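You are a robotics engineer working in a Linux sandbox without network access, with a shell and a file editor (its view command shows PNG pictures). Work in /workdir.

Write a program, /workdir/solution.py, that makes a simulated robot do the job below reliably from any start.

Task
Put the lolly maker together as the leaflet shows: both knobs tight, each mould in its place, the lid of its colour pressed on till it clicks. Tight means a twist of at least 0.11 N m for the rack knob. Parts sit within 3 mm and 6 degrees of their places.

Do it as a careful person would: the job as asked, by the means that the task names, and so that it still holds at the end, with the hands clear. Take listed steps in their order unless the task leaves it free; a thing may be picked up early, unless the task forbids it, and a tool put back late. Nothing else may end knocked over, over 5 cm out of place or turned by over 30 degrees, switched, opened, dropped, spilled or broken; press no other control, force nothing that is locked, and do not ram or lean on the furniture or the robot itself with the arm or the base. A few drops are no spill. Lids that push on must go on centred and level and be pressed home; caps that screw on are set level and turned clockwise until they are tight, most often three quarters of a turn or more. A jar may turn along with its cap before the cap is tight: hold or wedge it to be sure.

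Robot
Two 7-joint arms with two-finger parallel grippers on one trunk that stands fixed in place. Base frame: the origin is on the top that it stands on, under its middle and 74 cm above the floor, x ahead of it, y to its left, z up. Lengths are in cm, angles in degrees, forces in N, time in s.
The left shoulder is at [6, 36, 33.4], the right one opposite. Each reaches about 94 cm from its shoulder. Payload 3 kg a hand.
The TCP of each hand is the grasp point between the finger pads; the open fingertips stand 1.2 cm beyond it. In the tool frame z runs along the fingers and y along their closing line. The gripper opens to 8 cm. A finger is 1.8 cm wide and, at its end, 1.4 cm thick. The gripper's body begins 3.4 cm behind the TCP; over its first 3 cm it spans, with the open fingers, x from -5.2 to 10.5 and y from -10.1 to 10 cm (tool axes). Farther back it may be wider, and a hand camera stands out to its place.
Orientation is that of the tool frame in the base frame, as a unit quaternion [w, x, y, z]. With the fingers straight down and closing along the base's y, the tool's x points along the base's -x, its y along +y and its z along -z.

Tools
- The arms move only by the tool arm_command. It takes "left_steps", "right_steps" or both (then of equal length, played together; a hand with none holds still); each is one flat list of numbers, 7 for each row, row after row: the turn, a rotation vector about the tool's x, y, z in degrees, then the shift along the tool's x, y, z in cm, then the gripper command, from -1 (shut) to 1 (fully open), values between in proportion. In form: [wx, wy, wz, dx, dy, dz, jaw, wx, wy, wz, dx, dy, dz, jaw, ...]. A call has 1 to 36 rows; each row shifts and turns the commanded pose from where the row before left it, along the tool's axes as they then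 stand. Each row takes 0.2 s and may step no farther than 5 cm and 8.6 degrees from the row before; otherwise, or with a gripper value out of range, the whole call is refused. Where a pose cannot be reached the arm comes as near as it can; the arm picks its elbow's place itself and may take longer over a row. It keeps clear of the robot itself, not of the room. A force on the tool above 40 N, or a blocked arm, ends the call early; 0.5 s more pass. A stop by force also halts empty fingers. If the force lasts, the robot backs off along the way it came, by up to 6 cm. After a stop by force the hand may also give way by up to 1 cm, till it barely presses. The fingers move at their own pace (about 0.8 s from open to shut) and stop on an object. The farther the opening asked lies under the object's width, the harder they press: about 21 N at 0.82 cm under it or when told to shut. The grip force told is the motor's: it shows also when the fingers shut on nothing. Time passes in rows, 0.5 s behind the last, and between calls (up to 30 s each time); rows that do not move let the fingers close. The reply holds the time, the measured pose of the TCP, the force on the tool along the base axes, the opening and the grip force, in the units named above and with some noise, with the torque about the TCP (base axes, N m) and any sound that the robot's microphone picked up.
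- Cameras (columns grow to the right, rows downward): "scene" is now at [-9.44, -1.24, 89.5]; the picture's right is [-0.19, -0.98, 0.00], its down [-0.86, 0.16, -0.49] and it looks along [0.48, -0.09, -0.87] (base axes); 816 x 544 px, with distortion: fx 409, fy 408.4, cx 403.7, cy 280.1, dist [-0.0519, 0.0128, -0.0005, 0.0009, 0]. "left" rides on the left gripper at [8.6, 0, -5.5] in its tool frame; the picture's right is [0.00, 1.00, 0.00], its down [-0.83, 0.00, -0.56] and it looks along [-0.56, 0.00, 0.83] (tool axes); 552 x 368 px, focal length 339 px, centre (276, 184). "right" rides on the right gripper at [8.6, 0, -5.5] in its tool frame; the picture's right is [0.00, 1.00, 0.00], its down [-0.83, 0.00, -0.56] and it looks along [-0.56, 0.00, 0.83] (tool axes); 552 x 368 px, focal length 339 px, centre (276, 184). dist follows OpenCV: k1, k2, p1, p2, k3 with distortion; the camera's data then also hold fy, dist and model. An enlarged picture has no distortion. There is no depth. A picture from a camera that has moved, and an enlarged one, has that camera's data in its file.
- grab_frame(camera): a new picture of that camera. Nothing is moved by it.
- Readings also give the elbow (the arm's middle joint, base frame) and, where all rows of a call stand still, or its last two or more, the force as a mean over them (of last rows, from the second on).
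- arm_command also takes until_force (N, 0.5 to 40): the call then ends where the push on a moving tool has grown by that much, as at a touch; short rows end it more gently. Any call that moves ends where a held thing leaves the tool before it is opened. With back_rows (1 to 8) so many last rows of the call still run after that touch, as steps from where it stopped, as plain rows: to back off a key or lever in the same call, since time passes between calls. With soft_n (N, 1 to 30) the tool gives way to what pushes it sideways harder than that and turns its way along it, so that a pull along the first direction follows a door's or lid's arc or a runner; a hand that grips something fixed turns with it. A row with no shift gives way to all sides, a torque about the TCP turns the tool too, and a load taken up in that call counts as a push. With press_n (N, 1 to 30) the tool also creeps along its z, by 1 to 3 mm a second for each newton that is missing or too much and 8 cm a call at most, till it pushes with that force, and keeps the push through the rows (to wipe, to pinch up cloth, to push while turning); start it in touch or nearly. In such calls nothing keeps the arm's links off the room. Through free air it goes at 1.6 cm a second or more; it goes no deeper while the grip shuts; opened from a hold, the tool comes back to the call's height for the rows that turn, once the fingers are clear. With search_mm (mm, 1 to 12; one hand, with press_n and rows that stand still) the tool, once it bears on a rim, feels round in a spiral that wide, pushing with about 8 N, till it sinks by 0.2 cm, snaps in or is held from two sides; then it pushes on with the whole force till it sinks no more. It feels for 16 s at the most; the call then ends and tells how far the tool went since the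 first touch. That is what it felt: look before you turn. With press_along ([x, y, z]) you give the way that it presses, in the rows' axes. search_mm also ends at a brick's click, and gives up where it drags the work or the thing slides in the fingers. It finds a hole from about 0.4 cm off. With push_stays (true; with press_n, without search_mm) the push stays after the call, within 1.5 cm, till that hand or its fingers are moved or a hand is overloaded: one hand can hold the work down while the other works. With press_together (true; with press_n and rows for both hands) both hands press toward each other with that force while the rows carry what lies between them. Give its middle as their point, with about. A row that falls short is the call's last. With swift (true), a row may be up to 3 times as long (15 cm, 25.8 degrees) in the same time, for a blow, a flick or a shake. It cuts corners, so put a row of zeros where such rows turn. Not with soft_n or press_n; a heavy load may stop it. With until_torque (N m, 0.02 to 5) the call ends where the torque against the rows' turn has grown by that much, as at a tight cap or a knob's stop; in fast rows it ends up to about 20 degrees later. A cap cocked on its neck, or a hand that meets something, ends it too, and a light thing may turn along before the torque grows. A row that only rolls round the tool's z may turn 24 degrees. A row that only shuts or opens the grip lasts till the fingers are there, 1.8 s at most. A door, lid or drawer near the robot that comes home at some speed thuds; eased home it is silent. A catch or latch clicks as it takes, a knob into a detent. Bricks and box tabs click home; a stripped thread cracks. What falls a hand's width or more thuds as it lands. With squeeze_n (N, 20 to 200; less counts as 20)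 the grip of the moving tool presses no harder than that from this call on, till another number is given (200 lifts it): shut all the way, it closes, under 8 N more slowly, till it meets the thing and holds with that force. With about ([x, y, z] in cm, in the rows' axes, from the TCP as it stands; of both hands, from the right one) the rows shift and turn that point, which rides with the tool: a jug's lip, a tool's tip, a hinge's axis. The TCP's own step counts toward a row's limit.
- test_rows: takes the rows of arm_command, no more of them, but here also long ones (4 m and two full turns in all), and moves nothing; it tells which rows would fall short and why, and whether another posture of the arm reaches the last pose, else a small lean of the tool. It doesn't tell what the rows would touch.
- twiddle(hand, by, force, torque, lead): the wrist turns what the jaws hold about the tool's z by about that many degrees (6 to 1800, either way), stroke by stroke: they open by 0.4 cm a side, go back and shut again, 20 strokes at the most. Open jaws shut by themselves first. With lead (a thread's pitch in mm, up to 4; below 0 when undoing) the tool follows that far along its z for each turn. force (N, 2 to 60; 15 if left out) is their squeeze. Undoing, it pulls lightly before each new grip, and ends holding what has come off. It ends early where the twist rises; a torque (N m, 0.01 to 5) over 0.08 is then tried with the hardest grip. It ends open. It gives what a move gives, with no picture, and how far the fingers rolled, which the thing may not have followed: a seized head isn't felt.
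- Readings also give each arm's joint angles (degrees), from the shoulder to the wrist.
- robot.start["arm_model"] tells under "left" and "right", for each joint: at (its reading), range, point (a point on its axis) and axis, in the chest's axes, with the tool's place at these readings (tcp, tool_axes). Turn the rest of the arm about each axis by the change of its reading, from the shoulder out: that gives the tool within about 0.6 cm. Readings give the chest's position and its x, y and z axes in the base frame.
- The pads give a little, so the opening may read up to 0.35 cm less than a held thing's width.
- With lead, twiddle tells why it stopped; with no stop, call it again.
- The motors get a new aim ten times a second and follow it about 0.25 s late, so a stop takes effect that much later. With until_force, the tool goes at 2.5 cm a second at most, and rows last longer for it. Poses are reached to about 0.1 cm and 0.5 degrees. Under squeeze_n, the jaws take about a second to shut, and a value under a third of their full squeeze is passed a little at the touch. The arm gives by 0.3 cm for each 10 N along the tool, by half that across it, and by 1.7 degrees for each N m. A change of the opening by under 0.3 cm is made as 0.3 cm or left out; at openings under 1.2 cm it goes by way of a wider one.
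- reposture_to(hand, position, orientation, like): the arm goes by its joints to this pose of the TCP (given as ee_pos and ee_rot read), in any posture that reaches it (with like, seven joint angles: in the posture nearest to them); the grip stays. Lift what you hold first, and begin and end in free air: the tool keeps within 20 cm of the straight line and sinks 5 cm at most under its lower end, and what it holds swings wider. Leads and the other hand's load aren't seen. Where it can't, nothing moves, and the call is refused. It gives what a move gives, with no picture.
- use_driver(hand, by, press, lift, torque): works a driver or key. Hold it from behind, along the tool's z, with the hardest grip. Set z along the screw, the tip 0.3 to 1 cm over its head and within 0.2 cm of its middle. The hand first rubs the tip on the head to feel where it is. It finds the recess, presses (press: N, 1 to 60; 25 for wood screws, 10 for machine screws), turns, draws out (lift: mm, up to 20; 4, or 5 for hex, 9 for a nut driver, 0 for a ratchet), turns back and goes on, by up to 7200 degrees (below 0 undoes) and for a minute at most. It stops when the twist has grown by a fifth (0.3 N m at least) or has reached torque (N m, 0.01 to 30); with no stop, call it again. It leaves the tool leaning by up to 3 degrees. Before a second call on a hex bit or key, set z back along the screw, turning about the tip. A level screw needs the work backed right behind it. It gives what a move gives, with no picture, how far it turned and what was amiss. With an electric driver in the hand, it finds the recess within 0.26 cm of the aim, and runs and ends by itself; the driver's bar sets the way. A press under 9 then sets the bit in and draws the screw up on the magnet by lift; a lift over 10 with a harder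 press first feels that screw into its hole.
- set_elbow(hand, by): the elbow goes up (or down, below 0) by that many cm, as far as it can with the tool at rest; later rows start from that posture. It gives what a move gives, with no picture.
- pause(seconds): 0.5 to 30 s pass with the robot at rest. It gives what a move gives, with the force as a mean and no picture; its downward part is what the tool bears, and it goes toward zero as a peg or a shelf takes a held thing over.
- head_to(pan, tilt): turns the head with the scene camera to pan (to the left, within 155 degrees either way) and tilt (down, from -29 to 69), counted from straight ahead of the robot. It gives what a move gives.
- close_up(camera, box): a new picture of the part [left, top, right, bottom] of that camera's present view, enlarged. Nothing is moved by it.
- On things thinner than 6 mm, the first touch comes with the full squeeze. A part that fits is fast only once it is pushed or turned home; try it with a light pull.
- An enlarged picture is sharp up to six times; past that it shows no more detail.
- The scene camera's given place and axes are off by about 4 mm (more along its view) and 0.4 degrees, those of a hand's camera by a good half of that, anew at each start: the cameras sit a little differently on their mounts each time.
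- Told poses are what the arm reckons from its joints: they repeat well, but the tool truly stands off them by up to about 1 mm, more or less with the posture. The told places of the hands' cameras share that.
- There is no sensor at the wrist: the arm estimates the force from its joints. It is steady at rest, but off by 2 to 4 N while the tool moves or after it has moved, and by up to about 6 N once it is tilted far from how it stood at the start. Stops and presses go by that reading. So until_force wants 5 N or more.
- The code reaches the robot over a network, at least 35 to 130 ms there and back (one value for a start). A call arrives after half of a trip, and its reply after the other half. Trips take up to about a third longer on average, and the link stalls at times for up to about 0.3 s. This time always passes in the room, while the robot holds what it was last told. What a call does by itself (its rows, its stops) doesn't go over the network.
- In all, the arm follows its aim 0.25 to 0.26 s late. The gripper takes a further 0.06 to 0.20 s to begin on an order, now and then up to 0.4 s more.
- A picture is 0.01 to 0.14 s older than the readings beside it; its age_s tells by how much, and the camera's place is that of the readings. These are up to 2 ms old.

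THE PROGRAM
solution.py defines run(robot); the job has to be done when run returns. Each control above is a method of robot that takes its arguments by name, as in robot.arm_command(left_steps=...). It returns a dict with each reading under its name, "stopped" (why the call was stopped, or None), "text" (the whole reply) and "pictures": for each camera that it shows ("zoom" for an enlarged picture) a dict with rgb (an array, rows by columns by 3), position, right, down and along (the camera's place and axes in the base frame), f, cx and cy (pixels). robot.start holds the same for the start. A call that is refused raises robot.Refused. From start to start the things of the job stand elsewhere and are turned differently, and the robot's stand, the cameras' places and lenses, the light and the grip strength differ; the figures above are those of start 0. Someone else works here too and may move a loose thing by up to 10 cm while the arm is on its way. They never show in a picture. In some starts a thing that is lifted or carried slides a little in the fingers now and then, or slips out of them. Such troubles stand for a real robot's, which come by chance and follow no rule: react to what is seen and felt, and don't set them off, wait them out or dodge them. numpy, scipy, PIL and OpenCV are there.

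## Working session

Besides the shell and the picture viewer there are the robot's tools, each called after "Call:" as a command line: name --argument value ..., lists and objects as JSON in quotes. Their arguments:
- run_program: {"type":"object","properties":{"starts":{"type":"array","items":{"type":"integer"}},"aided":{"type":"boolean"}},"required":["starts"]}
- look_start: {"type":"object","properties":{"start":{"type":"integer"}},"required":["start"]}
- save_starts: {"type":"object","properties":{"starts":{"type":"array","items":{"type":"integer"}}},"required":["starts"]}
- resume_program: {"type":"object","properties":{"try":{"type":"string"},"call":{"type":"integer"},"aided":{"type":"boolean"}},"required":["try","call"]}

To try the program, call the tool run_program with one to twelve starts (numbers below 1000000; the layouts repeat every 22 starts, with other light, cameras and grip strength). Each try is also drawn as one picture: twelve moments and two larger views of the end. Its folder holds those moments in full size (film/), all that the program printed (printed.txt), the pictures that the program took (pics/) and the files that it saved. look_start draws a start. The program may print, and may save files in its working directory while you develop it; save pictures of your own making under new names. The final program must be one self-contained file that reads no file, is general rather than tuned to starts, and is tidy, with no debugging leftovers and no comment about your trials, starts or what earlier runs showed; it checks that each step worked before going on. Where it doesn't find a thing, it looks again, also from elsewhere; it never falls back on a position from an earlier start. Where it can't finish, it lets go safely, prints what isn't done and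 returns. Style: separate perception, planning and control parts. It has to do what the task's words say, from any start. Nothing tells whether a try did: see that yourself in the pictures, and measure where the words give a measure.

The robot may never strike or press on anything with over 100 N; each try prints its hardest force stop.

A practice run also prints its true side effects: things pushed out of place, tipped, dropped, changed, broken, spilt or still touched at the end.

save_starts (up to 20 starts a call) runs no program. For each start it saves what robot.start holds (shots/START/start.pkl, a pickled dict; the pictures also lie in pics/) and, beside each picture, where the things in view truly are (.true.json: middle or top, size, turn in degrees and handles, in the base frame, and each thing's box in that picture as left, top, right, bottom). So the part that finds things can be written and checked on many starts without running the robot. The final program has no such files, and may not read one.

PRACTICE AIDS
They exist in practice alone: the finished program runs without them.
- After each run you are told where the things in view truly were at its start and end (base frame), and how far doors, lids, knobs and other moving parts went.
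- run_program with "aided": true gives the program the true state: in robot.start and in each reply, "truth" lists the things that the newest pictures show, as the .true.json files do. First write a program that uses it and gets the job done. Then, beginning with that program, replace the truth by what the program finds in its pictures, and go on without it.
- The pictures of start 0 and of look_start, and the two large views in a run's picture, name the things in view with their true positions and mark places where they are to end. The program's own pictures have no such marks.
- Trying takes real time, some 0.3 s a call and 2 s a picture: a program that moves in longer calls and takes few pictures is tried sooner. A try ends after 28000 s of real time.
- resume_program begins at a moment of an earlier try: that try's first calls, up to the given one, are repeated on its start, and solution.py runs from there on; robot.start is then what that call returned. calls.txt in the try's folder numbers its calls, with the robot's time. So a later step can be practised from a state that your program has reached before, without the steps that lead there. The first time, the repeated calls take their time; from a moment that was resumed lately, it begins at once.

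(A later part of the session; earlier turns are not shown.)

```bash
cd /workdir && cat src/40_scout.py src/50_job.py
```

```text
# ======================================================================
# The job: looking round
# ======================================================================

# How far one view may show a held thing off its grip: cm along, degrees about (across it, the closing line, its axis).
# A mould's outline says little about its distance, so it is only let slide along its axis.
PLAY = {"rack": (0.3, 0.04, 0.5, 0.7, 6, 0.7), "knob": (0.1, 0.02, 0.3, 0.3, 6, 0.3),
        "mould": (0.012, 0.04, 0.5, 0.7, 5, 0.7), "lid": (0.3, 0.04, 0.5, 0.7, 5, 40)}


class Scout:
    """Moves the cameras about and keeps the world up to date."""

    def __init__(self, eyes, motion):
        self.eyes, self.motion, self.arms, self.world = eyes, motion, motion.arms, motion.world
        self.plan = None

    def look_from(self, hand, poses, costs, at=None, width=None):
        """A view from the easiest of the tool poses, as a list that is empty if none can be reached."""
        self.motion.park(other_hand(hand))
        for _, q in self.motion.choices(hand, poses, costs)[:8:3]:
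            try:
                self.motion.go(hand, q)
            except Trouble as trouble:
                print(f"Looking from elsewhere: {trouble}.")
                continue
            self.arms.rest(hand)
            return [self.eyes.look(hand, at, width)]
        return []

    def handiest(self, point, distance):
        def cost(hand):
            choices = self.motion.choices(hand, *viewpoints(point, distance, [], solids_of(self.world.standing)))
            return (choices[0][0] if choices else 99) + 200 * (hand in self.world.held)
        return min(HANDS, key=cost)

    def look_round(self, point, distance, count, earlier=(), hand=None):
        """Views of a point from different sides."""
        hand, views = hand or self.handiest(point, distance), []
        for _ in range(count):
            views += self.look_from(hand, *viewpoints(point, distance, [*earlier, *views], solids_of(self.world.standing)))
        return views

    def look_over(self, spots, distance, count, earlier=()):
        spots = [spot + 2.5 * Z for spot in spots]
        order = sorted(((self.handiest(spot, distance), spot) for spot in spots), key=lambda entry: (entry[0], entry[1][1]))
        return [view for hand, spot in order
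                for view in self.look_round(spot, distance, count, views_of(spot, earlier), hand)]

    def overview(self):
        for hand in HANDS:
            self.motion.park(hand)
        return self.eyes.look("scene")

    def get_bearings(self):
        """Finds the table, the leaflet and the stand, calibrates the cameras and reads the leaflet."""
        world = self.world
        _TAG[0] = "wide"  #DEV
        views = [self.overview()]
        world.table = Table(views[0])
        guess = find_large("leaflet", views, world.table)
        if guess:
            views += self.look_round((guess.thing.pose @ LEAFLET_FACE)((0, LEAFLET_SIZE[1] / 2, 0)), 50, 2)
        for spacing in (None, 30):
            if spacing:
                views += self.look_over(world.table.grid(spacing, 8), 52, 1)
            leaflet = find_large("leaflet", views, world.table)
            stand = leaflet and find_large("stand", views, world.table, [leaflet.thing])
            if stand and stand.good and leaflet.support > 0.35:
                break
        if not stand:
            raise Trouble("the leaflet or the stand is not to be found")
        log("leaflet", leaflet.thing.pose.p, leaflet.thing.pose.yaw, leaflet.support, "stand", stand.thing.pose.p, stand.thing.pose.yaw, stand.support)  #DEV
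        world.leaflet, world.stand, world.ceiling = leaflet.thing, stand.thing, CLUTTER_TOP
        world.backdrop = world.table.beyond(world.leaflet.pose.R[:, 1])
        _TAG[0] = "cal"  #DEV
        views = self.calibrate("left") + self.calibrate("right")
        self.calibrate_scene()
        _TAG[0] = "leaflet"  #DEV
        self.find_front(views)
        self.read_leaflet()

    def calibrate(self, hand):
        """Learns how a hand's camera sits on its mount, from views of the stand on several sides."""
        world, camera = self.world, self.eyes.cameras[hand]
        for _ in range(3):
            middle, yaw = world.stand.pose.p, world.stand.pose.yaw
            views = []
            for heading, elevation, distance, aside in ((45, 56, 28, 9), (45, 56, 28, -9), (110, 50, 28, 0),
                                                        (200, 80, 36, 0), (290, 54, 27, 0)):
                poses = [viewing(middle + aside * direction(yaw + 135), yaw + heading + more, elevation, distance + farther)
                         for more in (0, -20, 20) for farther in (0, 4, 8)]
                views += self.look_from(hand, poses, np.arange(len(poses)) * 0.7, middle, 36)
            found = fit(world.stand, views, (3, 3, 0.05, 0.05, 0.05, 40), (1.2, 0.8, 0.5, 0.3, 0.2, 0.12, 0.1), learn=camera)
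            log("calibrated", hand, len(views), found.thing.pose.p, found.thing.pose.yaw, found.support, camera.mount.p, rotvec(camera.mount.R))  #DEV
            if found.support > 0.8 and len(views) > 3:
                self.put_stand(found.thing.pose)
                camera.slack = 0.07
                return views
            camera.mount = Pose()
            self.find_stand([self.overview()])
        return views

    def calibrate_scene(self):
        self.overview()
        view, stand = self.eyes.look("scene", self.world.stand.centre, 40), self.world.stand
        found = fit(stand, [view], (0.03,) * 6, (2.6, 1.8, 1.2, 0.8, 0.5, 0.3, 0.2), learn=view.camera)
        log("scene", view.camera.mount.p, rotvec(view.camera.mount.R), found.support)  #DEV
        if found.good:
            view.camera.slack = 0.25
        else:
            view.camera.mount = Pose()

    def put_stand(self, pose):
        """Notes where the stand is; its front is taken to face much as before."""
        before = self.world.stand.pose.yaw
        self.world.stand = self.world.stand.at(flat_pose(*pose.p[:2], 0, before + (pose.yaw - before + 90) % 180 - 90))

    def fit_stand(self, views):
        world = self.world
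        held = [world.in_hand(hand, self.arms.pose(hand)) for hand in world.held]
        found = fit(world.stand, views, (0.6, 0.6, 0.02, 0.01, 0.01, 3), around=world.loose + held, attached=world.mounted)
        log("  stand", found.thing.pose.p - world.stand.pose.p, found.thing.pose.yaw - world.stand.pose.yaw, "sup", found.support, found.seen)  #DEV
        return found

    def check_stand(self, view):
        """Corrects the stand's place from a hand's view; if that is blocked, the scene camera tells if it has moved."""
        stand, found = self.world.stand, self.fit_stand([view])
        if found.seen > 0.1:
            moved = found.support < 0.4
            if not moved:
                self.put_stand(found.thing.pose)
        else:
            found = self.fit_stand([self.eyes.look("scene", stand.centre, 40)])
            moved = found.seen > 0.2 and (found.support < 0.3 or norm(found.thing.centre - stand.centre) > 0.6)
        if moved:
            raise Trouble("the stand is not where it was")

    def find_stand(self, views):
        """Finds the stand, wherever it has got to."""
        world, has_rack = self.world, any(thing.kind == "rack" for thing in self.world.mounted)
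        found = self.fit_stand(views_of(world.stand.centre, views))
        if found.support < 0.5:
            found = find_large("rack" if has_rack else "stand", views, world.table, [world.leaflet], (POST_TOP * has_rack,))
        if found:
            self.put_stand(found.thing.pose)

    def find_front(self, views):
        """Turns the stand's frame so that its front, the side with the blue stripe, faces along -y."""
        world = self.world
        side = stripe_side(world.stand, views)
        for hand, heading in itertools.product(HANDS, (90, 270)):
            if side:
                break
            middle, yaw = world.stand.pose.p, world.stand.pose.yaw
            views += self.look_from(hand, [viewing(middle, yaw + heading, 38, d) for d in (28, 34, 40)], (0, 1, 2), middle, 28)
            side = stripe_side(world.stand, views)
        if not side:
            side = -np.sign(world.leaflet.pose.R[:, 1] @ world.stand.pose.R[:, 1])
            print("The stand's stripe does not show; its front is taken to face the way the leaflet does.")
        if side > 0:
            world.stand = world.stand.at(world.stand.pose @ flat_pose(0, 0, 0, 180))

    def read_leaflet(self):
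        world = self.world
        left, right, bottom, top = PLAN_PANEL
        for hand, distance in itertools.product(HANDS[::-1], (36, 46)):
            panel = (world.leaflet.pose @ LEAFLET_FACE)(((left + right) / 2, (bottom + top) / 2, 0))
            ways = [(aside, elevation) for aside in (0, -25, 25) for elevation in (45, 55, 65)]
            poses = [viewing(panel, world.leaflet.pose.yaw + 90 + aside, elevation, distance) for aside, elevation in ways]
            for view in self.look_from(hand, poses, np.arange(len(ways)) * 0.2):
                found = fit(world.leaflet, [view], (1, 1, 0.02, 0.01, 0.01, 2), (1.2, 0.8, 0.5, 0.3))
                self.plan = read_plan(self.eyes.look(hand, panel, 24), found.thing)
                log("plan", self.plan, found.support, found.thing.pose.p, found.thing.pose.yaw)  #DEV
                if self.plan:
                    return
        raise Trouble("the leaflet cannot be read")

    def missing(self):
        """How many of the job's things are not accounted for."""
        wanted = {("rack", None): 1, ("knob", None): len(STUDS)}
        wanted.update({(kind, colour): self.plan.count(colour) for kind in ("mould", "lid") for colour in COLOURS})
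        return sum(max(number - self.world.count(*key), 0) for key, number in wanted.items())

    def survey(self, doubtful=(), thorough=False):
        """Looks at the doubtful places and wherever something new shows; if thorough, all over the table too."""
        world = self.world
        _TAG[0] = "survey"  #DEV
        views = [view for point in doubtful for view in self.look_round(point, 24, 2)]
        wide = self.overview()
        places = coloured_places(wide, world.table, world.others())
        extent = np.vstack([places, world.stand.centre, *(thing.centre for thing in world.loose)])
        scene = self.eyes.look("scene", (extent.min(0) + extent.max(0)) / 2, 1.1 * norm(np.ptp(extent, axis=0)) + 20)
        views = [scene] + views + self.look_over(spots_covering(places, 12), 32, 2, views)
        self.take_stock(views)
        for sweep in (False, True, False)[:3 if thorough else 1]:
            if self.missing():
                if sweep:
                    spots = spots_covering(unseen_places(views, world.table, world.standing), 13)
                else:
                    spots = spots_covering(np.vstack([coloured_places(view, world.table, world.others()) for view in views]), 9)[:4]
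                log("missing", self.missing(), "sweep", sweep, np.array(spots))  #DEV
                views += self.look_over(spots, 38 if sweep else 26, 1 if sweep else 2, views)
                self.take_stock(views)

    def take_stock(self, views):
        """Renews the world from views of the table."""
        world = self.world
        self.find_stand(views)
        self.find_fixtures(views)
        world.mounted = [thing for thing in world.mounted if not is_gone(world.on_stand(thing), views)]
        racks = [thing for thing in world.loose if thing.kind == "rack"]
        remembered, world.loose = [thing for thing in world.loose if thing not in racks], []
        if not world.count("rack"):
            found = find_large("rack", views, world.table, [world.leaflet], (0.0, 1.8, POST_TOP))
            world.loose = [refine(found.thing, views_of(found.thing.centre, views), (), (1, 1, 1, 5, 5, 5)).thing] if found else racks
        world.loose += find_parts(views, world.table, world.others(), remembered)
        for t in world.fixtures + world.loose: log("  stock", t, t.centre, "tilt", t.pose.tilt, "head", heading_of(t.pose.axis) if t.pose.tilt > 10 else t.pose.yaw)  #DEV
        log("mounted", len(world.mounted), "loose", len(world.loose))  #DEV

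    def find_fixtures(self, views):
        """Finds the lids' holders on their tray, and the other tray; those that the views show badly stay as they were."""
        world, fixtures = self.world, []
        for k, kind in enumerate(("holders", "tray")):
            found = find_large(kind, views, world.table, [world.leaflet, *fixtures])
            before = world.fixtures[2 * k:2 * k + 1]
            if found and not (before and (not found.good or norm(found.thing.centre - before[0].centre) < 1.5)):
                before = [found.thing]
            fixtures += [piece for thing in before for piece in (thing, *(other.at(thing.pose) for other in ATTACHED.get(kind, ())))]
        world.fixtures = fixtures

    def confirm(self, thing, hand, strict):
        """Looks at a loose thing from the hand that is about to take it, and returns it as it is now known."""
        world = self.world
        _TAG[0] = "confirm"  #DEV
        view = self.eyes.look(hand, thing.centre, 34 if thing.kind == "rack" else 18)
        around = world.others(thing)
        alone = fit(thing, [view], (0.5, 0.5, 0.5, 5, 5, 5), around=around)
        shift = norm(np.cross(alone.thing.centre - thing.centre, unit(thing.centre - view.pose.p)))
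        log("  confirm", thing, thing.centre, "shift", shift, "sup", alone.support, alone.seen, "share", explained(thing, [view], [evidence(view, thing.colour)])[1])  #DEV
        if is_gone(alone.thing, [view]) or (strict and alone.seen > 0.25 and (shift > 0.6 or alone.support < 0.45)):
            raise Trouble(f"the {thing} is not where it was")
        found = refine(thing, [view, *thing.views[:3]], around, (0.5, 0.5, 0.5, 8, 8, 8))
        log("     joint", found.thing.centre, "tilt", found.thing.pose.tilt, "sup", found.support)  #DEV
        if found.support < 0.3:
            return thing
        world.loose[world.loose.index(thing)] = found.thing
        return found.thing

    def check_held(self, hand, views):
        """Corrects how the thing lies in the hand: between the pads it can slide and swing, but not go sideways."""
        world, tool = self.world, self.arms.pose(hand)
        thing, around = world.in_hand(hand, tool), world.others()
        hinge = tool.R[:, 1]
        across = unit(np.cross(hinge, thing.pose.axis + 0.01 * tool.axis))
        axes = np.column_stack([across, hinge, np.cross(across, hinge)])
        fits, play = [], np.maximum(PLAY[thing.kind], (0.3 * (len(views) > 1), 0, 0, 0, 0, 0))
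        for slide, swung, roll in ((0, 0, 0), (0, 0, 90), (0.6, 0, 45), (0, 18, 0), (0, -18, 0), (0.4, 40, 0), (0.4, -40, 0)):
            start = tool.shifted(-slide * Z) @ Pose(R=turn(Y, swung)) @ world.held[hand].pose
            start = start @ flat_pose(0, 0, 0, roll * (thing.kind == "lid"))
            fits.append((fit(thing.at(start), views, play, (0.6, 0.4, 0.25, 0.15, 0.1), around, axes=axes), swung))
            if fits[-1][0].support > 0.75 or fits[0][0].seen < 0.08:
                break
        found, _ = max(fits, key=lambda entry: entry[0].support - 0.15 * bool(entry[1]))
        log("  held", tool.local(found.thing.centre) - tool.local(thing.centre), rotvec(tool.R.T @ found.thing.pose.R @ thing.pose.R.T @ tool.R), "sup", found.support, found.seen, len(fits), "gap", self.arms.gap(hand))  #DEV
        if found.support > 0.4:
            world.held[hand] = thing.at(tool.inverse() @ found.thing.pose)

    def check_seated(self, thing, hand):
        """Looks at a thing of the stand from a hand above it, and returns how high over its place it is."""
        world = self.world
        _TAG[0] = "seated"  #DEV
        view = self.eyes.look(hand)
        self.check_stand(view)
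        expected = world.on_stand(thing)
        around = world.loose + [world.stand] + [world.on_stand(other) for other in world.mounted if other is not thing]
        freedom = (0.3, 0.3, 1, 3, 3, 3) if thing.kind == "rack" else (0.06, 0.06, 1, 1, 1, 1)
        found = fit(expected, [view], freedom, around=around)
        log("  seated", thing, found.thing.centre - expected.centre, "tilt", found.thing.pose.tilt, "sup", found.support, found.seen)  #DEV
        if is_gone(found.thing, [view]) or (found.seen > 0.2 and found.support < 0.3) or found.thing.pose.tilt > 3:
            raise Trouble(f"the {thing} does not sit in its place")
        return found.thing.centre[2] - expected.centre[2]

    def is_lifted(self, mould, hand):
        """Whether a mould has come up with the lid that the hand has lifted."""
        _TAG[0] = "lifted"  #DEV
        return not shows_mouth(self.world.on_stand(mould), self.world.in_hand(hand, self.arms.pose(hand)), self.eyes.look(hand))


# ======================================================================
# The job: the leaflet's steps
# ======================================================================

@dataclass(eq=False)
class Step:
    kind: str
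    colour: str
    seat: Pose      # in the stand's frame
    name: str
    failures: int = 0
    shunned: list = field(default_factory=list)    # the tool poses of grips that came to nothing

    def takes(self, thing):
        return (thing.kind, thing.colour) == (self.kind, self.colour)


def leaflet_steps(plan):
    places = [f"{row} {column}" for row in ("back", "front") for column in ("left", "middle", "right")]
    steps = [Step("rack", "blue", Pose((0, 0, POST_TOP)), "the rack")]
    steps += [Step("knob", "blue", Pose((*stud, RACK_TOP)), f"the {side} knob") for stud, side in zip(STUDS, ("left", "right"))]
    for kind, z in (("mould", PLATE_TOP), ("lid", PLATE_TOP + MOULD_HEIGHT)):
        steps += [Step(kind, colour, Pose((*seat, z)), f"the {colour} {kind} at the {place}")
                  for colour, seat, place in zip(plan, SEATS, places)]
    return steps


class Job:
    PATIENCE = 8    # failures allowed in one step

    def __init__(self, robot):
        self.arms, self.world = Arms(robot), World()
        self.motion = Motion(self.arms, self.world)
        self.scout, self.planner = Scout(Eyes(self.arms), self.motion), Planner(self.motion)
        self.handler = Handler(self.scout, self.planner)
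        self.steps, self.doubtful = [], None

    def left_to_do(self):
        seated = [self.world.seated(step.kind, step.seat) for step in self.steps]
        return [step for step, thing in zip(self.steps, seated) if not (thing and thing.fast)]

    def run(self):
        self.scout.get_bearings()
        self.steps = leaflet_steps(self.scout.plan)
        self.survey()
        for _ in range(3):
            if not self.work_through():
                return
            _TAG[0] = "audit"  #DEV
            self.survey([self.world.stand.centre + 5 * Z])
            log("AUDIT", [step.name for step in self.left_to_do()])  #DEV

    def work_through(self):
        """Does the steps that are left, in their order; False if there are none, or if one keeps failing."""
        if not self.left_to_do():
            return False
        while self.left_to_do():
            step = self.left_to_do()[0]
            log("STEP", step.name)  #DEV
            try:
                self.work_on(step)
            except MISHAPS as trouble:
                print(f"Trouble with {step.name}: {trouble}.")
                log("TROUBLE", trouble, "" if isinstance(trouble, Trouble) else __import__("traceback").format_exc())  #DEV
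                step.failures += 1
                if step.failures > self.PATIENCE:
                    return False
                self.recover(step)
        return True

    def work_on(self, step):
        """Takes one step a stage further."""
        world, handler = self.world, self.handler
        seated = world.seated(step.kind, step.seat)
        if world.held:
            self.deliver(step, next(iter(world.held)))
        elif seated:
            self.doubtful = world.on_stand(seated).centre
            (handler.screw if step.kind == "knob" else handler.reseat)(seated)
        else:
            self.fetch(step)

    def fetch(self, step):
        """Picks up the easiest part for a step, or else something that is in the way of one."""
        world, planner = self.world, self.planner
        things = [thing for thing in world.loose if step.takes(thing)]
        choices = [(thing, planner.pick(thing, shunned=step.shunned), None)
                   for thing in world.loose if world.is_on_stand(thing) and thing not in things]
        if not any(reach for _, reach, _ in choices):
            choices = [(thing, planner.pick(thing, step.seat, step.shunned), step.seat) for thing in things]
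        if not any(reach for _, reach, _ in choices):
            choices = [(other, planner.pick(other, shunned=step.shunned), None)
                       for thing in things for other in planner.in_the_way(thing)]
        choices = [choice for choice in choices if choice[1]]
        self.doubtful = things[0].centre if things else None
        if not choices:
            raise Trouble(f"there is no grip on any {step.kind} for it" if things else f"no {step.kind} for it is to be found")
        thing, reach, seat = min(choices, key=lambda choice: choice[1].cost - 30 * world.is_on_stand(choice[0]))
        if thing.kind == "rack" and seat:
            self.doubtful = world.stand.centre
            self.handler.sight_stand(thing, reach, seat)
        self.doubtful = thing.centre
        try:
            hand = self.handler.pick(thing, reach, seat, step.shunned)
        except Trouble:
            step.shunned.append(reach.tool)
            raise
        self.doubtful = None
        if seat is None:
            self.put_aside(step, hand)

    def deliver(self, step, hand):
        """Brings a held thing to its place, by way of the other hand or of the table if its grip asks for that."""
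        handler, held = self.handler, self.world.held[hand]
        use = handler.grips[hand].use if step.takes(held) else MOVE
        self.doubtful = self.world.stand.pose(step.seat.p)
        if not ((use == PLACE and handler.place(hand, step.seat)) or (use == PASS and handler.pass_over(hand))):
            self.put_aside(step, hand)

    def put_aside(self, step, hand):
        step.failures += 1
        self.survey([self.handler.set_down(hand)])
        if step.failures > self.PATIENCE:
            raise Trouble("the parts have been moved about too often")

    def clear_hands(self):
        """Takes the hands out from among the things; an empty one opens first."""
        for hand in HANDS:
            try:
                self.motion.check_grip(hand)
                if hand in self.handler.exits and hand not in self.world.held:
                    self.arms.set_gap(hand, max(self.arms.gap(hand) + 1.2, 4 * (self.arms.jaw[hand] + 1)))
                self.handler.withdraw(hand)
            except Trouble as trouble:
                print(f"While clearing the hands: {trouble}.")

    def survey(self, doubtful=(), thorough=False):
        """Looks round, and notes any loose part that turns out to sit in its place."""
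        world = self.world
        self.scout.survey(doubtful, thorough)
        for step, thing in itertools.product(self.steps, list(world.loose)):
            off = (world.stand.pose @ step.seat).local(thing.pose.p)
            if (step.takes(thing) and not world.seated(step.kind, step.seat) and thing.pose.tilt < 8
                    and norm(off[:2]) < 0.4 and abs(off[2]) < SLACK[step.kind] + 0.15):
                world.loose.remove(thing)
                world.mounted.append(Thing(step.kind, step.colour, step.seat, fast=step.kind in ("rack", "mould")))

    def recover(self, step):
        self.clear_hands()
        lost = not any(map(step.takes, [*self.world.loose, *self.world.held.values()])) and step.failures > 1
        try:
            self.survey([] if self.doubtful is None else [self.doubtful], lost)
        except MISHAPS as trouble:
            print(f"While looking round: {trouble}.")
            log("TROUBLE looking", trouble, "" if isinstance(trouble, Trouble) else __import__("traceback").format_exc())  #DEV

    def finish(self):
        """Puts down whatever is still held and takes the hands well clear."""
        self.clear_hands()
        for hand in HANDS:
            try:
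                if hand in self.world.held:
                    self.handler.set_down(hand)
                self.motion.park(hand)
            except Trouble as trouble:
                print(f"While finishing: {trouble}.")


def run(robot):
    job = Job(robot)
    _begin(robot, job)  #DEV
    try:
        job.run()
    except MISHAPS as trouble:
        print(f"Giving up: {trouble}.")
        log("GIVING UP", __import__("traceback").format_exc())  #DEV
    job.finish()
    left = [step.name for step in job.left_to_do()] if job.steps else ["the whole job"]
    print(f"Not done: {', '.join(left)}." if left else "The lolly maker is put together.")
```

```bash
cd /workdir && cat src/25_grips.py; cat lg.sh; ls runs | tail -30
```

```text
# ======================================================================
# Planning: grips and ways to them
# ======================================================================

# What a grip is good for: putting the thing in its place, passing it to the other hand, or only moving it.
PLACE, PASS, MOVE = "place", "pass", "move"
DETOUR = {PLACE: 2.0, PASS: 6.0, MOVE: 14.0}


@dataclass(eq=False)
class Grip:
    """A way to hold a thing."""
    use: str
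    tool: Pose      # in the thing's frame
    width: float
    gap: float      # the opening on the way there
    cost: float
    lean: float = 0.0
    skew: Pose = HOME    # how far the hand comes askew; the pads square the thing up as they close

    @property
    def holds(self):
        """The thing's pose in the closed hand."""
        return self.skew @ self.tool.inverse()


def grips_across(use, site, width, leans, spares, backs=(0.0,), cost=0.0):
    """Grips that close across a thing's axis, at the height site(lean), from all round."""
    return [Grip(use, Pose((0, 0, site(lean)), pointing_down(roll, lean)) @ Pose((0, 0, -back)), width, width + spare,
                 cost + abs(lean) / 14 * (use == PLACE) + (spares[0] - spare) + 2.5 * back, lean)
            for lean in sorted({*leans, *(-lean for lean in leans)})
            for roll in range(0, 360, 15) for spare in spares for back in backs]


def tips_at(height):
    """The site at which the lowest corner of a leaning finger comes down to the height."""
    return lambda lean: height + FINGERTIP * np.cos(np.radians(lean)) + 0.9 * abs(np.sin(np.radians(lean)))


def grips_along(radius, z, width, gaps, nods=(0,), twists=(0,)):
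    """Grips that close along a thing's axis, for a thing that lies in a narrow place."""
    grips = []
    for roll, side, gap, nod, twist in itertools.product(range(0, 360, 15), (-90, 90), gaps, nods, twists):
        square = Pose(direction(roll) * radius + z * Z, turn(Z, roll) @ turn(Y, -90) @ turn(Z, side))
        skew = Pose(R=turn(X, nod) @ turn(Z, twist))
        grips.append(Grip(MOVE, square @ skew, width, gap, 1 + (abs(nod) + abs(twist)) / 20 + gaps[0] - gap, skew=skew))
    return grips


SIDEWAYS = (85, 100, 115, 130, 145, 160, 180)
GRIPS = {
    "rack": [Grip(PLACE, Pose((x, y, 0.9), pointing_down(yaw, lean)), 2.68, 4.2, abs(lean) / 7 + (yaw * y < 0), lean)
             for x in (-2.8, 2.8) for y in (-2.9, 2.9) for yaw in (-90, 90) for lean in (0, -10, 10, -20, 20)],
    "knob": [*grips_across(PLACE, tips_at(0.25), 2.62, (0, 8, 16, 26, 36, 48), (2.2, 1.2), (0.0, 0.3)),
             *grips_across(PASS, lambda lean: 0.9, 2.62, SIDEWAYS[:5], (2.2, 1.2), (0.3, 0.7, 1.0))],
    "mould": [*grips_across(PLACE, tips_at(4.5), 3.35, (0, 10, 20, 32), (2.0, 1.1)),
              *grips_across(PLACE, lambda lean: 5.6, 3.35, (45, 58), (2.0, 1.1), (0.0, 0.3), 4.0),
              *grips_across(PASS, lambda lean: 1.7, 2.8, SIDEWAYS, (2.2, 1.2), (0.1, 0.45)),
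              *grips_across(MOVE, lambda lean: 4.0, 3.1, (45, 58, 72, 85), (2.2, 1.2), (0.0, 0.4)),
              *grips_along(1.45, MOULD_HEIGHT / 2, MOULD_HEIGHT, (8.0,))],
    "lid": [*grips_across(PLACE, tips_at(0.95), 1.45, (0, 10, 20, 32), (2.2, 1.2)),
            *grips_across(PASS, lambda lean: -3.2, 0.5, SIDEWAYS, (2.4, 1.4)),
            *grips_across(PASS, lambda lean: -4.2, 0.5, SIDEWAYS, (2.4, 1.4), (0.0, 0.5), 1.0),
            *grips_across(PASS, lambda lean: -2.3, 0.5, SIDEWAYS[:4], (2.4, 1.4), (0.0, 0.6), 1.0),
            *grips_across(PASS, lambda lean: -0.15, 4.2, SIDEWAYS[:3], (1.6, 1.0), cost=4.0),
            *grips_across(MOVE, lambda lean: 2.4, 1.45, (45, 60, 75, 90, 105), (2.0, 1.0), (0.0, 0.5)),
            *grips_along(2.2, -0.1, 1.0, (3.0, 2.4), (0, -12, 12, -24, 24), (0, -20, 20))],
}
FINGER_POINTS = np.vstack([box.surface(0.7) for box in finger_boxes(1e-3)])
BODY_POINTS = np.vstack([box.surface(1.3) for box in HAND_BODY])
HAND_POINTS = np.vstack([FINGER_POINTS, BODY_POINTS[BODY_POINTS[:, 2] > -9]])
HAND_SIDES = np.outer(np.sign(HAND_POINTS[:, 1]) * (np.arange(len(HAND_POINTS)) < len(FINGER_POINTS)), Y)


def squeeze_cost(tools, gaps, way, solids, floors):
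    """What it costs that the open hand passes near things on its way to each pose; infinite if it would touch."""
    points = np.array([tool(HAND_POINTS + gap / 2 * HAND_SIDES) for tool, gap in zip(tools, gaps)])
    room = np.where(points[..., 2].min(1) > 0.08, 1.0, 0.0)
    for back in (0, 0.7, 1.5, 2.5, 4, 6):
        alive = np.flatnonzero(room > 0.15)
        if len(alive):
            passing = points[alive] + back * way
            room[alive] = (np.minimum(room[alive], distance_to(solids, passing, 1.0).min(1))
                           * (distance_to(floors, passing, 0.5).min(1) > 0.08))
    return np.where(room > 0.15, 1.2 / np.maximum(room, 0.1) - 1.2, np.inf)


def tool_for(held, target):
    """The tool pose that puts a held thing at the target, or a little over it if the fingers would meet the rack."""
    tool = target @ held.pose.inverse()
    lack = RACK_TOP + 0.2 - tool(FINGER_POINTS)[:, 2].min()
    return tool if held.kind == "rack" else tool.shifted(np.clip(lack, 0, 0.7) * Z)


@dataclass
class Reach:
    """How one hand gets to a pose: it travels to the posture q and goes straight on from there."""
    hand: str
    index: int
    tool: Pose
    gap: float
    way: np.ndarray
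    q: np.ndarray
    cost: float
    grip: Grip = None


def cheapest(choices):
    return min((choice for choice in choices if choice), key=lambda choice: choice.cost, default=None)


class Planner:
    """Chooses grips, and poses for putting things down and for passing them from hand to hand."""

    def __init__(self, motion):
        self.motion, self.world, self.arms = motion, motion.world, motion.arms

    def reach(self, hand, tools, gaps, costs, things, way=Z, load=None, other_q=None, extra=None):
        """The cheapest way for a hand to any of the tool poses, or None.

        The hand comes against the direction way, with the load if there is one. The other arm is
        parked, or stands at other_q; extra(reach) gives any further cost of a way.
        """
        floors = [thing for thing in things if thing.kind == "tray" or (thing.kind == "rack" and thing.fast)]
        solids, floors = solids_of(thing for thing in things if thing not in floors), solids_of(floors)
        solids += self.world.backdrop
        if other_q is not None:
            other = other_hand(hand)
            solids += hand_boxes(self.arms.chains[other].pose(other_q), self.arms.gap(other))
        space = self.motion.space(hand, Motion.PARKED if other_q is None else other_q, load)
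        costs = np.array(costs, float)
        for batch in np.array_split(np.arange(len(tools)), len(tools) // 200 + 1) if len(tools) else ():
            costs[batch] += squeeze_cost([tools[k] for k in batch], np.take(gaps, batch), way, solids, floors)
        order, best = [k for k in np.argsort(costs, kind="stable") if np.isfinite(costs[k])], None
        while order and not (best and best.cost < costs[order[0]] + 2.5):
            batch, order = order[:40], order[40:]
            index, q, effort = space.postures([tools[k] for k in batch], self.arms.joints(hand), travelling=False)
            if not len(q):
                continue
            index, (hover, cramp) = np.take(batch, index), self._hover(space, q, way)
            for cost, k, q in sorted(zip(costs[index] + effort + cramp, index, hover), key=lambda entry: entry[0]):
                if cost >= (best.cost if best else np.inf):
                    break
                reach = Reach(hand, k, tools[k], gaps[k], way, q, cost)
                reach.cost += extra(reach) if extra else 0.0
                best = cheapest([best, np.isfinite(reach.cost) and reach])
        return best

    @staticmethod
    def _hover(space, q, way):
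        """Backs each posture away until the arm has room to travel, or as far as it can; and what that costs."""
        hover, cost = q.copy(), np.full(len(q), np.inf)
        lack, follows = np.full(len(q), 5.0), np.ones(len(q), bool)
        for _ in range(7):
            q, solved = space.chain.shifted(q, np.minimum(lack, 5)[:, None] * way)
            (room, height), margin = space.rooms(q), space.chain.margin(q)
            follows &= solved
            lack = np.maximum(2.5 - np.minimum(room, height), 0)
            now = np.where(follows & (room > 1.2) & (margin > 2.5), lack + 8 / (margin + 1), np.inf)
            hover[now < cost], cost = q[now < cost], np.minimum(now, cost)
            if (lack * follows).max() < 0.3:
                break
        return hover, cost

    def pick(self, thing, seat=None, shunned=()):
        """The way to the best grip on a loose thing that is to go to the seat, or just elsewhere; or None."""
        frame = thing.pose if thing.kind == "rack" else axis_pose(thing.pose.p, thing.pose.axis)
        grips = [grip for grip in GRIPS[thing.kind] if (frame.R @ grip.tool.axis)[2] < -0.62]
        tools = [frame @ grip.tool for grip in grips]
        costs = [grip.cost + DETOUR[grip.use] + (grip.use != PLACE) * angle_between(tool.axis, -Z) / 15
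                 + 4 * abs(tool.R[2, 1]) + 3 * sum(norm(tool.R - old.R).max() < 0.4 for old in shunned)
                 for grip, tool in zip(grips, tools)]
        things = self.world.others(thing) + [thing] * (thing.kind != "rack")
        placings = {}

        def placing_cost(hand, grip):
            if grip.use != PLACE or not grip.lean or seat is None:
                return 0.0
            key = hand, grip if thing.kind == "rack" else grip.lean
            if key not in placings:
                placings[key] = self.place(hand, thing.at(grip.holds), seat, grip.width, without=thing)
            return min(placings[key].cost - DETOUR[PLACE] if placings[key] else np.inf, DETOUR[MOVE])

        def along(way):
            skin = thing.pose(SKIN[thing.kind])
            room = distance_to(solids_of(self.world.others(thing)), skin + np.arange(9)[:, None, None] * way, 0.3).min(1)
            cost = 8 * (room.min() < room[0] - 0.3) + 2 * (way[2] < 1) * max(9 - self.world.table.room(thing.centre + 12 * way), 3)
            return cheapest(self.reach(hand, tools, [grip.gap for grip in grips], np.add(costs, cost), things, way,
                                       extra=lambda reach: placing_cost(reach.hand, grips[reach.index])) for hand in HANDS)

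        best = along(Z) or cheapest(along(direction(heading, 35)) for heading in range(0, 360, 60))
        return best and replace(best, grip=grips[best.index])

    def in_the_way(self, thing):
        """The loose things that bar the grip which would serve if the thing lay alone."""
        cleared = copy.copy(self.world)
        cleared.loose = [thing]
        reach = Planner(Motion(self.arms, cleared)).pick(thing)
        if not reach:
            return []
        swept = [box for back in (0, 3, 6) for box in hand_boxes(reach.tool.shifted(back * reach.way), reach.gap)]
        rooms = {other: distance_to(swept, other.pose(SKIN[other.kind])).min() for other in self.world.loose if other is not thing}
        return [other for other, room in rooms.items() if room < np.clip(min(rooms.values()) + 0.1, 0.2, 5)]

    def place(self, hand, held, seat, width, without=None):
        """The way to bring a held thing to its seat on the stand, turned as suits the hand; or None."""
        rolls = (0, 180) if held.kind == "rack" else range(0, 360, 10)
        spares = (1.5,) if held.kind == "rack" else (1.4, 0.8)
        choices = [(tool_for(held, self.world.stand.pose @ seat @ flat_pose(0, 0, 0, roll)), width + spare,
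                    spares[0] - spare) for roll in rolls for spare in spares]
        return self.reach(hand, *zip(*choices), self.world.others(without), load=held)

    def free_spots(self, radius, solids):
        """The spots on the table, or else on a tray, that leave room for this radius; the handiest first, with costs."""
        world = self.world
        spots = world.table.grid(3, 8)
        inside = np.max([np.full(len(spots), -99.0)] + [(TRAY_HALF - np.abs(tray.pose.local(spots)[:, :2])).min(1)
                                                        for tray in world.fixtures if tray.kind == "tray"], 0)
        spots[:, 2] = TRAY_TOP * (inside > 0)
        low, high = (distance_to(solids, spots + z * Z, 20) for z in (0.5, 7))
        costs = ((np.maximum(radius + 6 - low, 0) + np.maximum(13 - high, 0)) / 2 + 5 * (inside > 0)
                 + norm(spots - world.stand.pose.p) / 12 + np.maximum(30 - norm(spots), 0) / 3)
        free = [k for k in np.argsort(costs) if low[k] > radius + 1.5 and abs(inside[k]) > radius + 1 and spots[k, 0] > 12]
        return spots[free], costs[free]

    def set_down(self, hand, held, width):
        """The way to put a held thing on a free spot, upright if the grip allows it; or None."""
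        things, skin = self.world.others(), held.pose(SKIN[held.kind])
        solids = solids_of(thing for thing in things if thing.kind != "tray") + MAST + self.world.backdrop
        rots = [(pointing_down(yaw) @ righting, 4 * (stands == (held.kind == "lid"))) for yaw in range(0, 360, 45)
                for stands, righting in ((True, swing(held.pose.axis, -Z)), (False, np.eye(3)))]
        poses = [(Pose(-(rot @ held.centre) * (1, 1, 0) - min((skin @ rot[2]).min(), (FINGER_POINTS @ rot[2]).min() - 0.2) * Z,
                       rot), cost) for rot, cost in rots if rot[2, 2] < -0.5]
        spots, costs = self.free_spots(min(norm(skin - held.centre).max(), 6.0), solids)
        for first in range(0, len(spots), 24):
            choices = [(pose.shifted(spots[k]), width + 1.5, costs[k] + cost)
                       for k in range(len(spots))[first:first + 24:2] for pose, cost in poses
                       if distance_to(solids, pose(skin[::5]) + spots[k], 2).min() > 1]
            reach = choices and self.reach(hand, *zip(*choices), things, load=held)
            if reach:
                return reach
        return None

    def take_over(self, giver, giver_q):
        """The way for the other hand to take what the giver holds, or None."""
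        held = self.world.held[giver]
        thing = held.at(self.arms.chains[giver].pose(giver_q) @ held.pose)
        grips = [grip for grip in GRIPS[thing.kind] if grip.use == PLACE and not grip.lean]
        best = self.reach(other_hand(giver), [thing.pose @ grip.tool for grip in grips], [grip.gap for grip in grips],
                          [grip.cost for grip in grips], self.world.others() + [thing], thing.pose.axis, other_q=giver_q)
        return best and replace(best, grip=grips[best.index])

    def meeting(self, giver):
        """The posture in which the giver offers its thing to the other hand, or None."""
        world, chains, held = self.world, self.arms.chains, self.world.held[giver]
        across = unit(chains[other_hand(giver)].shoulder - chains[giver].shoulder)
        middle = (chains["left"].shoulder + chains["right"].shoulder) / 2 * (1, 1, 0)
        tools, costs = [], []
        for ahead, aside, height, yaw, pitch in itertools.product((38, 46), (-5, 5), (7, 11, 16), range(0, 360, 30),
                                                                  (0, -20, 20, -40, 40, -60, 60, -80, 80)):
            rot = pointing_down(yaw, pitch)
            axis, place = rot @ held.pose.axis, middle + vec(ahead, aside, world.ceiling + height)
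            if axis[2] > -0.1 and axis @ across > 0.6 * norm(axis[:2]):
                tools.append(Pose(place - rot @ held.centre, rot))
                costs.append(height / 5 + (abs(pitch) / 60) ** 2 + (angle_between(axis, Z) / 60) ** 2 - axis @ across
                             + max(12 - world.table.room(place), 0) / 4)
        if not tools:
            return None
        order, offers = np.argsort(costs)[:160], []
        for cost, q in self.motion.choices(giver, [tools[k] for k in order], np.take(costs, order))[:30]:
            found = len(offers) < 5 and self.take_over(giver, q)
            if found:
                offers.append((cost + found.cost, q))
        return min(offers, key=lambda offer: offer[0])[1] if offers else None

    def at_stand(self, hand, at, yaws, gap, other_q=None):
        """The way for an empty hand, fingers down, to a point of the stand."""
        tools = [self.world.stand.pose @ Pose(at, pointing_down(yaw)) for yaw in yaws]
        return self.reach(hand, tools, [gap] * len(tools), [0.0] * len(tools), self.world.others(), other_q=other_q)

    def to_knob(self, hand, at, holder_q):
        """The way for a hand to a knob, while the other arm holds the stand."""
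        return self.at_stand(hand, at, range(0, 360, 60), 4.4, holder_q)

    def to_hold(self, lug, at):
        """The way for one hand to hold the stand by a lug, such that the other can get to the knob; or None."""
        def knob_cost(hold):
            chain = self.arms.chains[hold.hand]
            reach = self.to_knob(other_hand(hold.hand), at, chain.shifted(hold.q, hold.tool.p - chain.pose(hold.q).p)[0][0])
            return reach.cost if reach else np.inf

        leans = (0, 12, 24)
        tools = [self.world.stand.pose @ Pose(lug, pointing_down(180 * (lug[0] > 0), -lean)) for lean in leans]
        return cheapest(self.reach(hand, tools, [4.2] * len(tools), np.divide(leans, 8), self.world.others(), extra=knob_cost)
                        for hand in HANDS)
#!/bin/bash
# lg.sh run from to  : log lines between times, without stock/large
awk -v a=$2 -v b=$3 '{t=substr($1,2)+0; if(t>=a&&t<=b)print}' /workdir/$1/log.txt | grep -v " stock \| large " | grep -v "^[^ ]* *[a-z_]* *{.stops so far[^}]*N.}$" | sed 's/-0\.0,/0,/g; s/-0\.0\]/0]/g; s/\.0,/,/g; s/, /,/g; s/   */ /g' | sed -E 's/([0-9]\.[0-9]{2})[0-9]+/\1/g' | sed 's/STOP stopped in row/STOP row/; s/the force on the tool changed by as much as was asked/force/; s/arm_command //' | cut -c1-${4:-170}
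024_start52
024_start53
024_start55
024_start57
024_start58
024_start65
025_start0
025_start1
025_start2
025_start3
025_start4
025_start5
026_start72
026_start74
026_start75
026_start76
026_start78
026_start79
026_start81
027_start100
027_start88
027_start94
027_start96
027_start97
027_start98
027_start99
028_start47
028_start88
028_start97
028_start99
```

```bash
cd /workdir && cat src/20_kin.py
```

```text
# ======================================================================
# Planning: kinematics, clearance and paths
# ======================================================================

class Chain:
    """Kinematics and outline of one arm, on batches of joint angles."""

    EASY = vec(0, 0, 0, 115, 0, 65, -20)

    def __init__(self, model, chest):
        self.at = vec(*model["at"])
        self.low, self.high = np.array(model["range"], float).T
        self.axes = unit(np.array(model["axis"], float))
        self.points = np.array(model["point"], float) + chest
        self.tool = Pose(vec(*model["tcp"]) + chest, Rotation.from_matrix(np.transpose(model["tool_axes"])).as_matrix())
        self.cross = np.array([np.cross(np.eye(3), a) for a in self.axes])
        self.shoulder = self.points[0]
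        self.link, self.centres, self.radii = map(np.array, zip(*self._outline()))

    def _outline(self):
        """Balls that cover the arm, as (link, centre, radius)."""
        p, a = self.points, self.axes
        forearm = a[4] * np.sign(a[4] @ (p[4] - p[3]))
        below_elbow = p[4] - forearm * ((p[4] - p[3]) @ forearm)
        inward = -a[5] * np.sign(a[5][1] * p[0][1])    # the arms are mirror images
        runs = [(0, p[0] * (1, 1, 0) + 5 * Z, p[0] - 12 * Z, 4, 7.5),
                (1, p[1] - 6 * a[1], p[1] + 6 * a[1], 3, 7.0),
                (2, p[1] + 0.3 * (p[2] - p[1]), p[2] + 0.2 * (p[1] - p[2]), 4, 6.8),
                (3, p[3] - 5.5 * a[3], p[3] + 5.5 * a[3], 3, 6.5),
                (4, below_elbow + 3 * forearm, below_elbow + 17 * forearm, 4, 6.5),
                (5, p[4] - 15 * forearm + 4 * inward, p[4] + 7 * inward, 4, 5.5),
                (5, p[4] - 15 * forearm, p[4], 3, 5.3),
                (6, self.tool((0, 0, -23)), self.tool((0, 0, -15)), 3, 5.0),
                (7, self.tool((0, -7, -9.5)), self.tool((0, 7, -9.5)), 4, 4.0),
                (7, self.tool((0, -8.3, -5.3)), self.tool((0, 8.3, -5.3)), 6, 2.9),
                (7, self.tool((-3.8, 0, -6.3)), self.tool((8.9, 0, -6.8)), 2, 2.5),
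                (7, self.tool((0, -4.8, -0.7)), self.tool((0, 4.8, -0.7)), 5, 2.1)]
        return [(link, centre, radius) for link, start, end, count, radius in runs
                for centre in np.linspace(start, end, count)]

    def _motions(self, q):
        """How each link has moved from the model's posture: rotations and shifts."""
        angle = np.radians(np.atleast_2d(q) - self.at)[:, :, None, None]
        own = np.eye(3) + np.sin(angle) * self.cross + (1 - np.cos(angle)) * (self.cross @ self.cross)
        rots, shifts = [np.broadcast_to(np.eye(3), own[:, 0].shape)], [np.zeros((len(own), 3))]
        for i in range(7):
            rots.append(rots[i] @ own[:, i])
            shifts.append(shifts[i] + (rots[i] - rots[i + 1]) @ self.points[i])
        return np.stack(rots, 1), np.stack(shifts, 1)

    def tools(self, q):
        rots, shifts = self._motions(q)
        return rots[:, 7] @ self.tool.p + shifts[:, 7], rots[:, 7] @ self.tool.R

    def pose(self, q):
        p, rot = self.tools(q)
        return Pose(p[0], rot[0])

    def balls(self, q):
        rots, shifts = self._motions(q)
        return np.einsum("nbij,bj->nbi", rots[:, self.link], self.centres) + shifts[:, self.link]

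    def margin(self, q):
        """Degrees to the nearest joint limit, or to the stretched elbow."""
        return np.minimum(np.minimum(q - self.low, self.high - q).min(-1), q[..., 3] - 30)

    def solve(self, p, rot, q, rounds=40, relax=0.25):
        """Inverse kinematics from the seeds q; spare freedom goes into staying off the limits."""
        q = np.array(q, float)
        low, high = self.low + 1.5, self.high - 1.5
        low[3] = 31.0
        for k in range(rounds + 1):
            rots, shifts = self._motions(q)
            tcp = rots[:, 7] @ self.tool.p + shifts[:, 7]
            twist = Rotation.from_matrix(rot @ np.swapaxes(rots[:, 7] @ self.tool.R, 1, 2)).as_rotvec()
            error = np.hstack([(p - tcp) / 30, twist])
            if k == rounds:
                return q, (norm(error[:, :3]) < 0.002) & (norm(twist) < 0.005)
            axes = np.einsum("njab,jb->nja", rots[:, :7], self.axes)
            points = np.einsum("njab,jb->nja", rots[:, :7], self.points) + shifts[:, :7]
            jac = np.concatenate([np.cross(axes, tcp[:, None] - points) / 30, axes], 2)
            room = np.minimum(q - low, high - q)
            give = np.clip(room / 6, 0.15, 1)[:, :, None]
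            push = (np.exp((low - q) / 12) - np.exp((q - high) / 12)) + np.radians(self.EASY - q) * 0.08
            push *= relax * (k < rounds - 6)
            wanted = error - np.einsum("nja,nj->na", jac, push)
            normal = np.swapaxes(jac, 1, 2) @ (give * jac) + 4e-4 * np.eye(6)
            step = (give * jac @ np.linalg.solve(normal, wanted[..., None]))[..., 0] + push
            step /= np.maximum(1, np.abs(step).max(1, keepdims=True) / 0.45)
            q = np.clip(q + np.degrees(step), low, high)

    def shifted(self, q, by):
        """The postures that carry on from q when the tool is shifted, and whether they do."""
        p, rot = self.tools(q)
        after, solved = self.solve(p + by, rot, np.atleast_2d(q), rounds=16, relax=0.03)
        return after, solved & (np.abs(after - q).max(1) < 60)

    def seeds(self, p, rot, now):
        """Starting postures for the inverse kinematics, several for each tool pose."""
        wrist = p - 20.7 * rot[:, :, 2] - self.shoulder
        bearing = np.degrees(np.arctan2(wrist[:, 1], wrist[:, 0])) * self.axes[0][2]
        seeds = [np.tile(now, (len(p), 1))]
        for roll, swung in ((-160, 0), (-45, 0), (70, 0), (-45, 70), (-45, -70)):
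            seed = np.tile(vec(0, abs(swung) / 2, swung, 115 + abs(swung) / 2, -swung / 2, 65, roll), (len(p), 1))
            seed[:, 0] = bearing - swung
            seeds.append(seed)
        return np.stack(seeds, 1)


MAST = [Cone(axis_pose((0, 0, 0), Z), 0, 6.0, 8, 6.0), Cone(axis_pose((0, 0, 0), unit(vec(-0.15, 0, 1))), 0, 5.0, 95, 5.0)]


class Space:
    """What one arm has to keep clear of while the other one stands still."""

    SPARE = vec(3, 3, 3, 3, 3, 1, 1, 0.5)    # for each link, the further room that the robot keeps from the other arm

    def __init__(self, chain, solids, ceiling, other_chain, other_q, load=None, barred=()):
        self.chain, self.solids, self.ceiling, self.barred = chain, list(solids) + MAST, ceiling, barred
        self.other, self.other_arm = other_chain.balls(other_q), other_chain.link < 7
        self.spans = (chain.radii[:, None] + other_chain.radii
                      + np.maximum.outer(self.SPARE[chain.link], self.SPARE[other_chain.link]))
        self.load = np.zeros((0, 4)) if load is None else balls_round(load)

    def rooms(self, q, travelling=True):
        """For each posture, the least room (cm) round the arm and its height over the ceiling.

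        When the arm is not travelling, the gripper and its load are left to a finer check.
        """
        chain, link = self.chain, self.chain.link
        balls, radii, arm, hand = chain.balls(q), chain.radii, (link >= 2) & (link < 7), link == 7
        wrist, shoulder, shunned = link >= 5, link <= 2, self.other_arm | travelling
        robot = np.min([self._apart(balls[:, wrist], balls[:, shoulder], radii[wrist, None] + radii[shoulder] - 0.5),
                        self._apart(balls[:, arm], self.other, self.spans[arm]),
                        self._apart(balls[:, hand], self.other[:, shunned], self.spans[hand][:, shunned])], 0)
        balls, radii = balls[:, arm | (hand & travelling)], radii[arm | (hand & travelling)]
        if travelling:
            p, rot = chain.tools(q)
            balls = np.concatenate([balls, p[:, None] + self.load[:, :3] @ np.swapaxes(rot, 1, 2)], 1)
            radii = np.concatenate([radii, self.load[:, 3]])
        room, height = (distance_to(self.solids, balls, 14) - radii).min(1), (balls[..., 2] - radii).min(1)
        return np.array([np.min([room, robot, height], 0), height - self.ceiling * travelling])

    @staticmethod
    def _apart(a, b, spans):
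        square = (a * a).sum(-1)[:, :, None] + (b * b).sum(-1)[:, None] - 2 * a @ np.swapaxes(b, 1, 2)
        return (np.sqrt(np.maximum(square, 0)) - spans).min((1, 2))

    def postures(self, poses, now, travelling=True):
        """Postures for the tool poses: for each, the index of its pose, its joint angles and its cost."""
        chain = self.chain
        p, rot = np.array([pose.p for pose in poses]), np.array([pose.R for pose in poses])
        seeds = chain.seeds(p, rot, now)
        index = np.repeat(np.arange(len(poses)), seeds.shape[1])
        q, solved = chain.solve(p[index], rot[index], seeds.reshape(-1, 7))
        _, distinct = np.unique(np.column_stack([index, np.rint(q / 25)])[solved], axis=0, return_index=True)
        index, q = index[solved][distinct], q[solved][distinct]
        cost = self.cost(q, now, travelling) if len(q) else np.zeros(0)
        usable = np.isfinite(cost)
        return index[usable], q[usable], cost[usable]

    def cost(self, q, now, travelling=True):
        room, margin = self.rooms(q, travelling).min(0), self.chain.margin(q)
        cost = (12 / (margin + 1) + 3 / np.maximum(room, 0.1) + np.abs(q - now) @ vec(1, 1, 1, 1, 1, 1, 0.6) / 400
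                + np.maximum(np.abs(q[:, [2, 4]]) - 60, 0).sum(1) / 100
                + np.maximum(np.abs(q[:, 2]) - 100, 0) / 15 + np.maximum(-35 - q[:, 1], 0) / 10
                + np.maximum(q[:, 0] + q[:, 2] * np.cos(np.radians(q[:, 1])) - 30, 0) / 35
                + sum(10 * (np.abs(q - barred)[:, :5].max(1) < 22) for barred in self.barred))
        return np.where((room > 1.0) & (margin > 2.5), cost, np.inf)

    def path(self, start, goal, wanted=2.5):
        """Waypoints from one posture to another, or None."""
        ends = self.rooms(np.array([start, goal])).T - 0.2

        def is_free(a, b):
            steps = np.linspace(a, b, int(np.abs(b - a).max() / 2.5) + 2)
            eased = [end[:, None] + np.abs(steps - q).max(1) / 12 for end, q in zip(ends, (start, goal))]
            return (self.rooms(steps) >= np.minimum(wanted, np.minimum(*eased))).all()

        if len(self.load):
            route = self._straight(start, goal, is_free)
            if route:
                return route[1:]
        route = [start, goal] if is_free(start, goal) else self._straight(start, goal, is_free)
        route = route or self._explore(start, goal, is_free)
        if route is None:
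            return None
        short = [route[0]]
        while len(route) > 1:
            route = route[max(k for k in range(1, len(route)) if k == 1 or is_free(route[0], route[k])):]
            short.append(route[0])
        return short[1:]

    def _straight(self, start, goal, is_free):
        """Tries to take the tool along the straight line, then along ever higher arches."""
        ends = self.chain.tools(np.array([start, goal]))[0]
        count = int(norm(ends[1] - ends[0]) / 20 + np.abs(goal - start)[:6].max() / 70) + 1
        for rise in (0, 2, 5, 9, 14, 22):
            postures, places = np.linspace(start, goal, count + 1), np.linspace(*ends, count + 1)
            vias, _ = self.chain.shifted(postures, places + rise * Z - self.chain.tools(postures)[0])
            for route in ([start, *vias[1:-1], goal], [start, *vias, goal]):
                if all(is_free(a, b) for a, b in itertools.pairwise(route)):
                    return route
        return None

    def _explore(self, start, goal, is_free):
        """Grows a tree of free moves from both ends until they meet."""
        random = np.random.default_rng(0)
        low = np.maximum(np.minimum(start, goal) - 45, self.chain.low + 4)
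        high = np.minimum(np.maximum(start, goal) + 45, self.chain.high - 4)
        trees = [[[start]], [[goal]]]
        for k in range(800):
            grown, waiting = trees[k % 2], trees[1 - k % 2]
            aim = random.uniform(low, high)
            branch = min(grown, key=lambda b: norm(b[-1] - aim))
            new = branch[-1] + unit(aim - branch[-1]) * min(45, norm(aim - branch[-1]))
            if is_free(branch[-1], new):
                grown.append(branch + [new])
                facing = min(waiting, key=lambda b: norm(b[-1] - new))
                if is_free(new, facing[-1]):
                    return (grown[-1] + facing[::-1])[::1 if k % 2 == 0 else -1]
        return None


def balls_round(thing):
    """Balls (x, y, z, radius) that cover a held thing."""
    if thing.kind == "rack":
        balls = [(x, y, 0.4, 1.4) for x in np.linspace(-7.5, 7.5, 7) for y in np.linspace(-4.5, 4.5, 5)]
        balls += [(*stud, 0.4, 1.5) for stud in STUDS]
    else:
        balls = [(0, 0, z, radius) for z, radius in {"mould": ((1, 1.7), (3.3, 1.8), (5.6, 2.0)), "knob": ((0.75, 1.5),),
                                                     "lid": ((-4.2, 0.8), (-2.5, 0.8), (0.2, 2.1), (2.6, 1.1))}[thing.kind]]
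    balls = np.array(balls, float)
    return np.column_stack([thing.pose(balls[:, :3]), balls[:, 3]])


def viewing(target, heading, elevation, distance):
    """The tool pose at which the hand's camera looks down on the target from that distance."""
    rot = pointing_down(heading, elevation - 90 + CAMERA_PITCH)
    return Pose(target - direction(heading, 90 + elevation) * distance - rot @ CAMERA_AT, rot)


def viewpoints(target, distance, earlier, solids):
    """Tool poses for a look at the target, and a cost for each: clear lines unlike the earlier ones are cheap."""
    ways = [(heading, elevation) for heading in range(0, 360, 30) for elevation in (48, 60, 72, 86)]
    poses = [viewing(target, heading, elevation, distance) for heading, elevation in ways]
    costs = []
    for pose, (_, elevation) in zip(poses, ways):
        eye = pose(CAMERA_AT)
        apart = min([angle_between(eye - target, view.pose.p - target) for view in earlier], default=90)
        costs.append(abs(elevation - 64) / 15 + max(50 - apart, 0) / 8
                     + 8 * hidden_by(solids, target + circle(0.8, 0.5, 4), eye).mean())
    return poses, np.array(costs)
```

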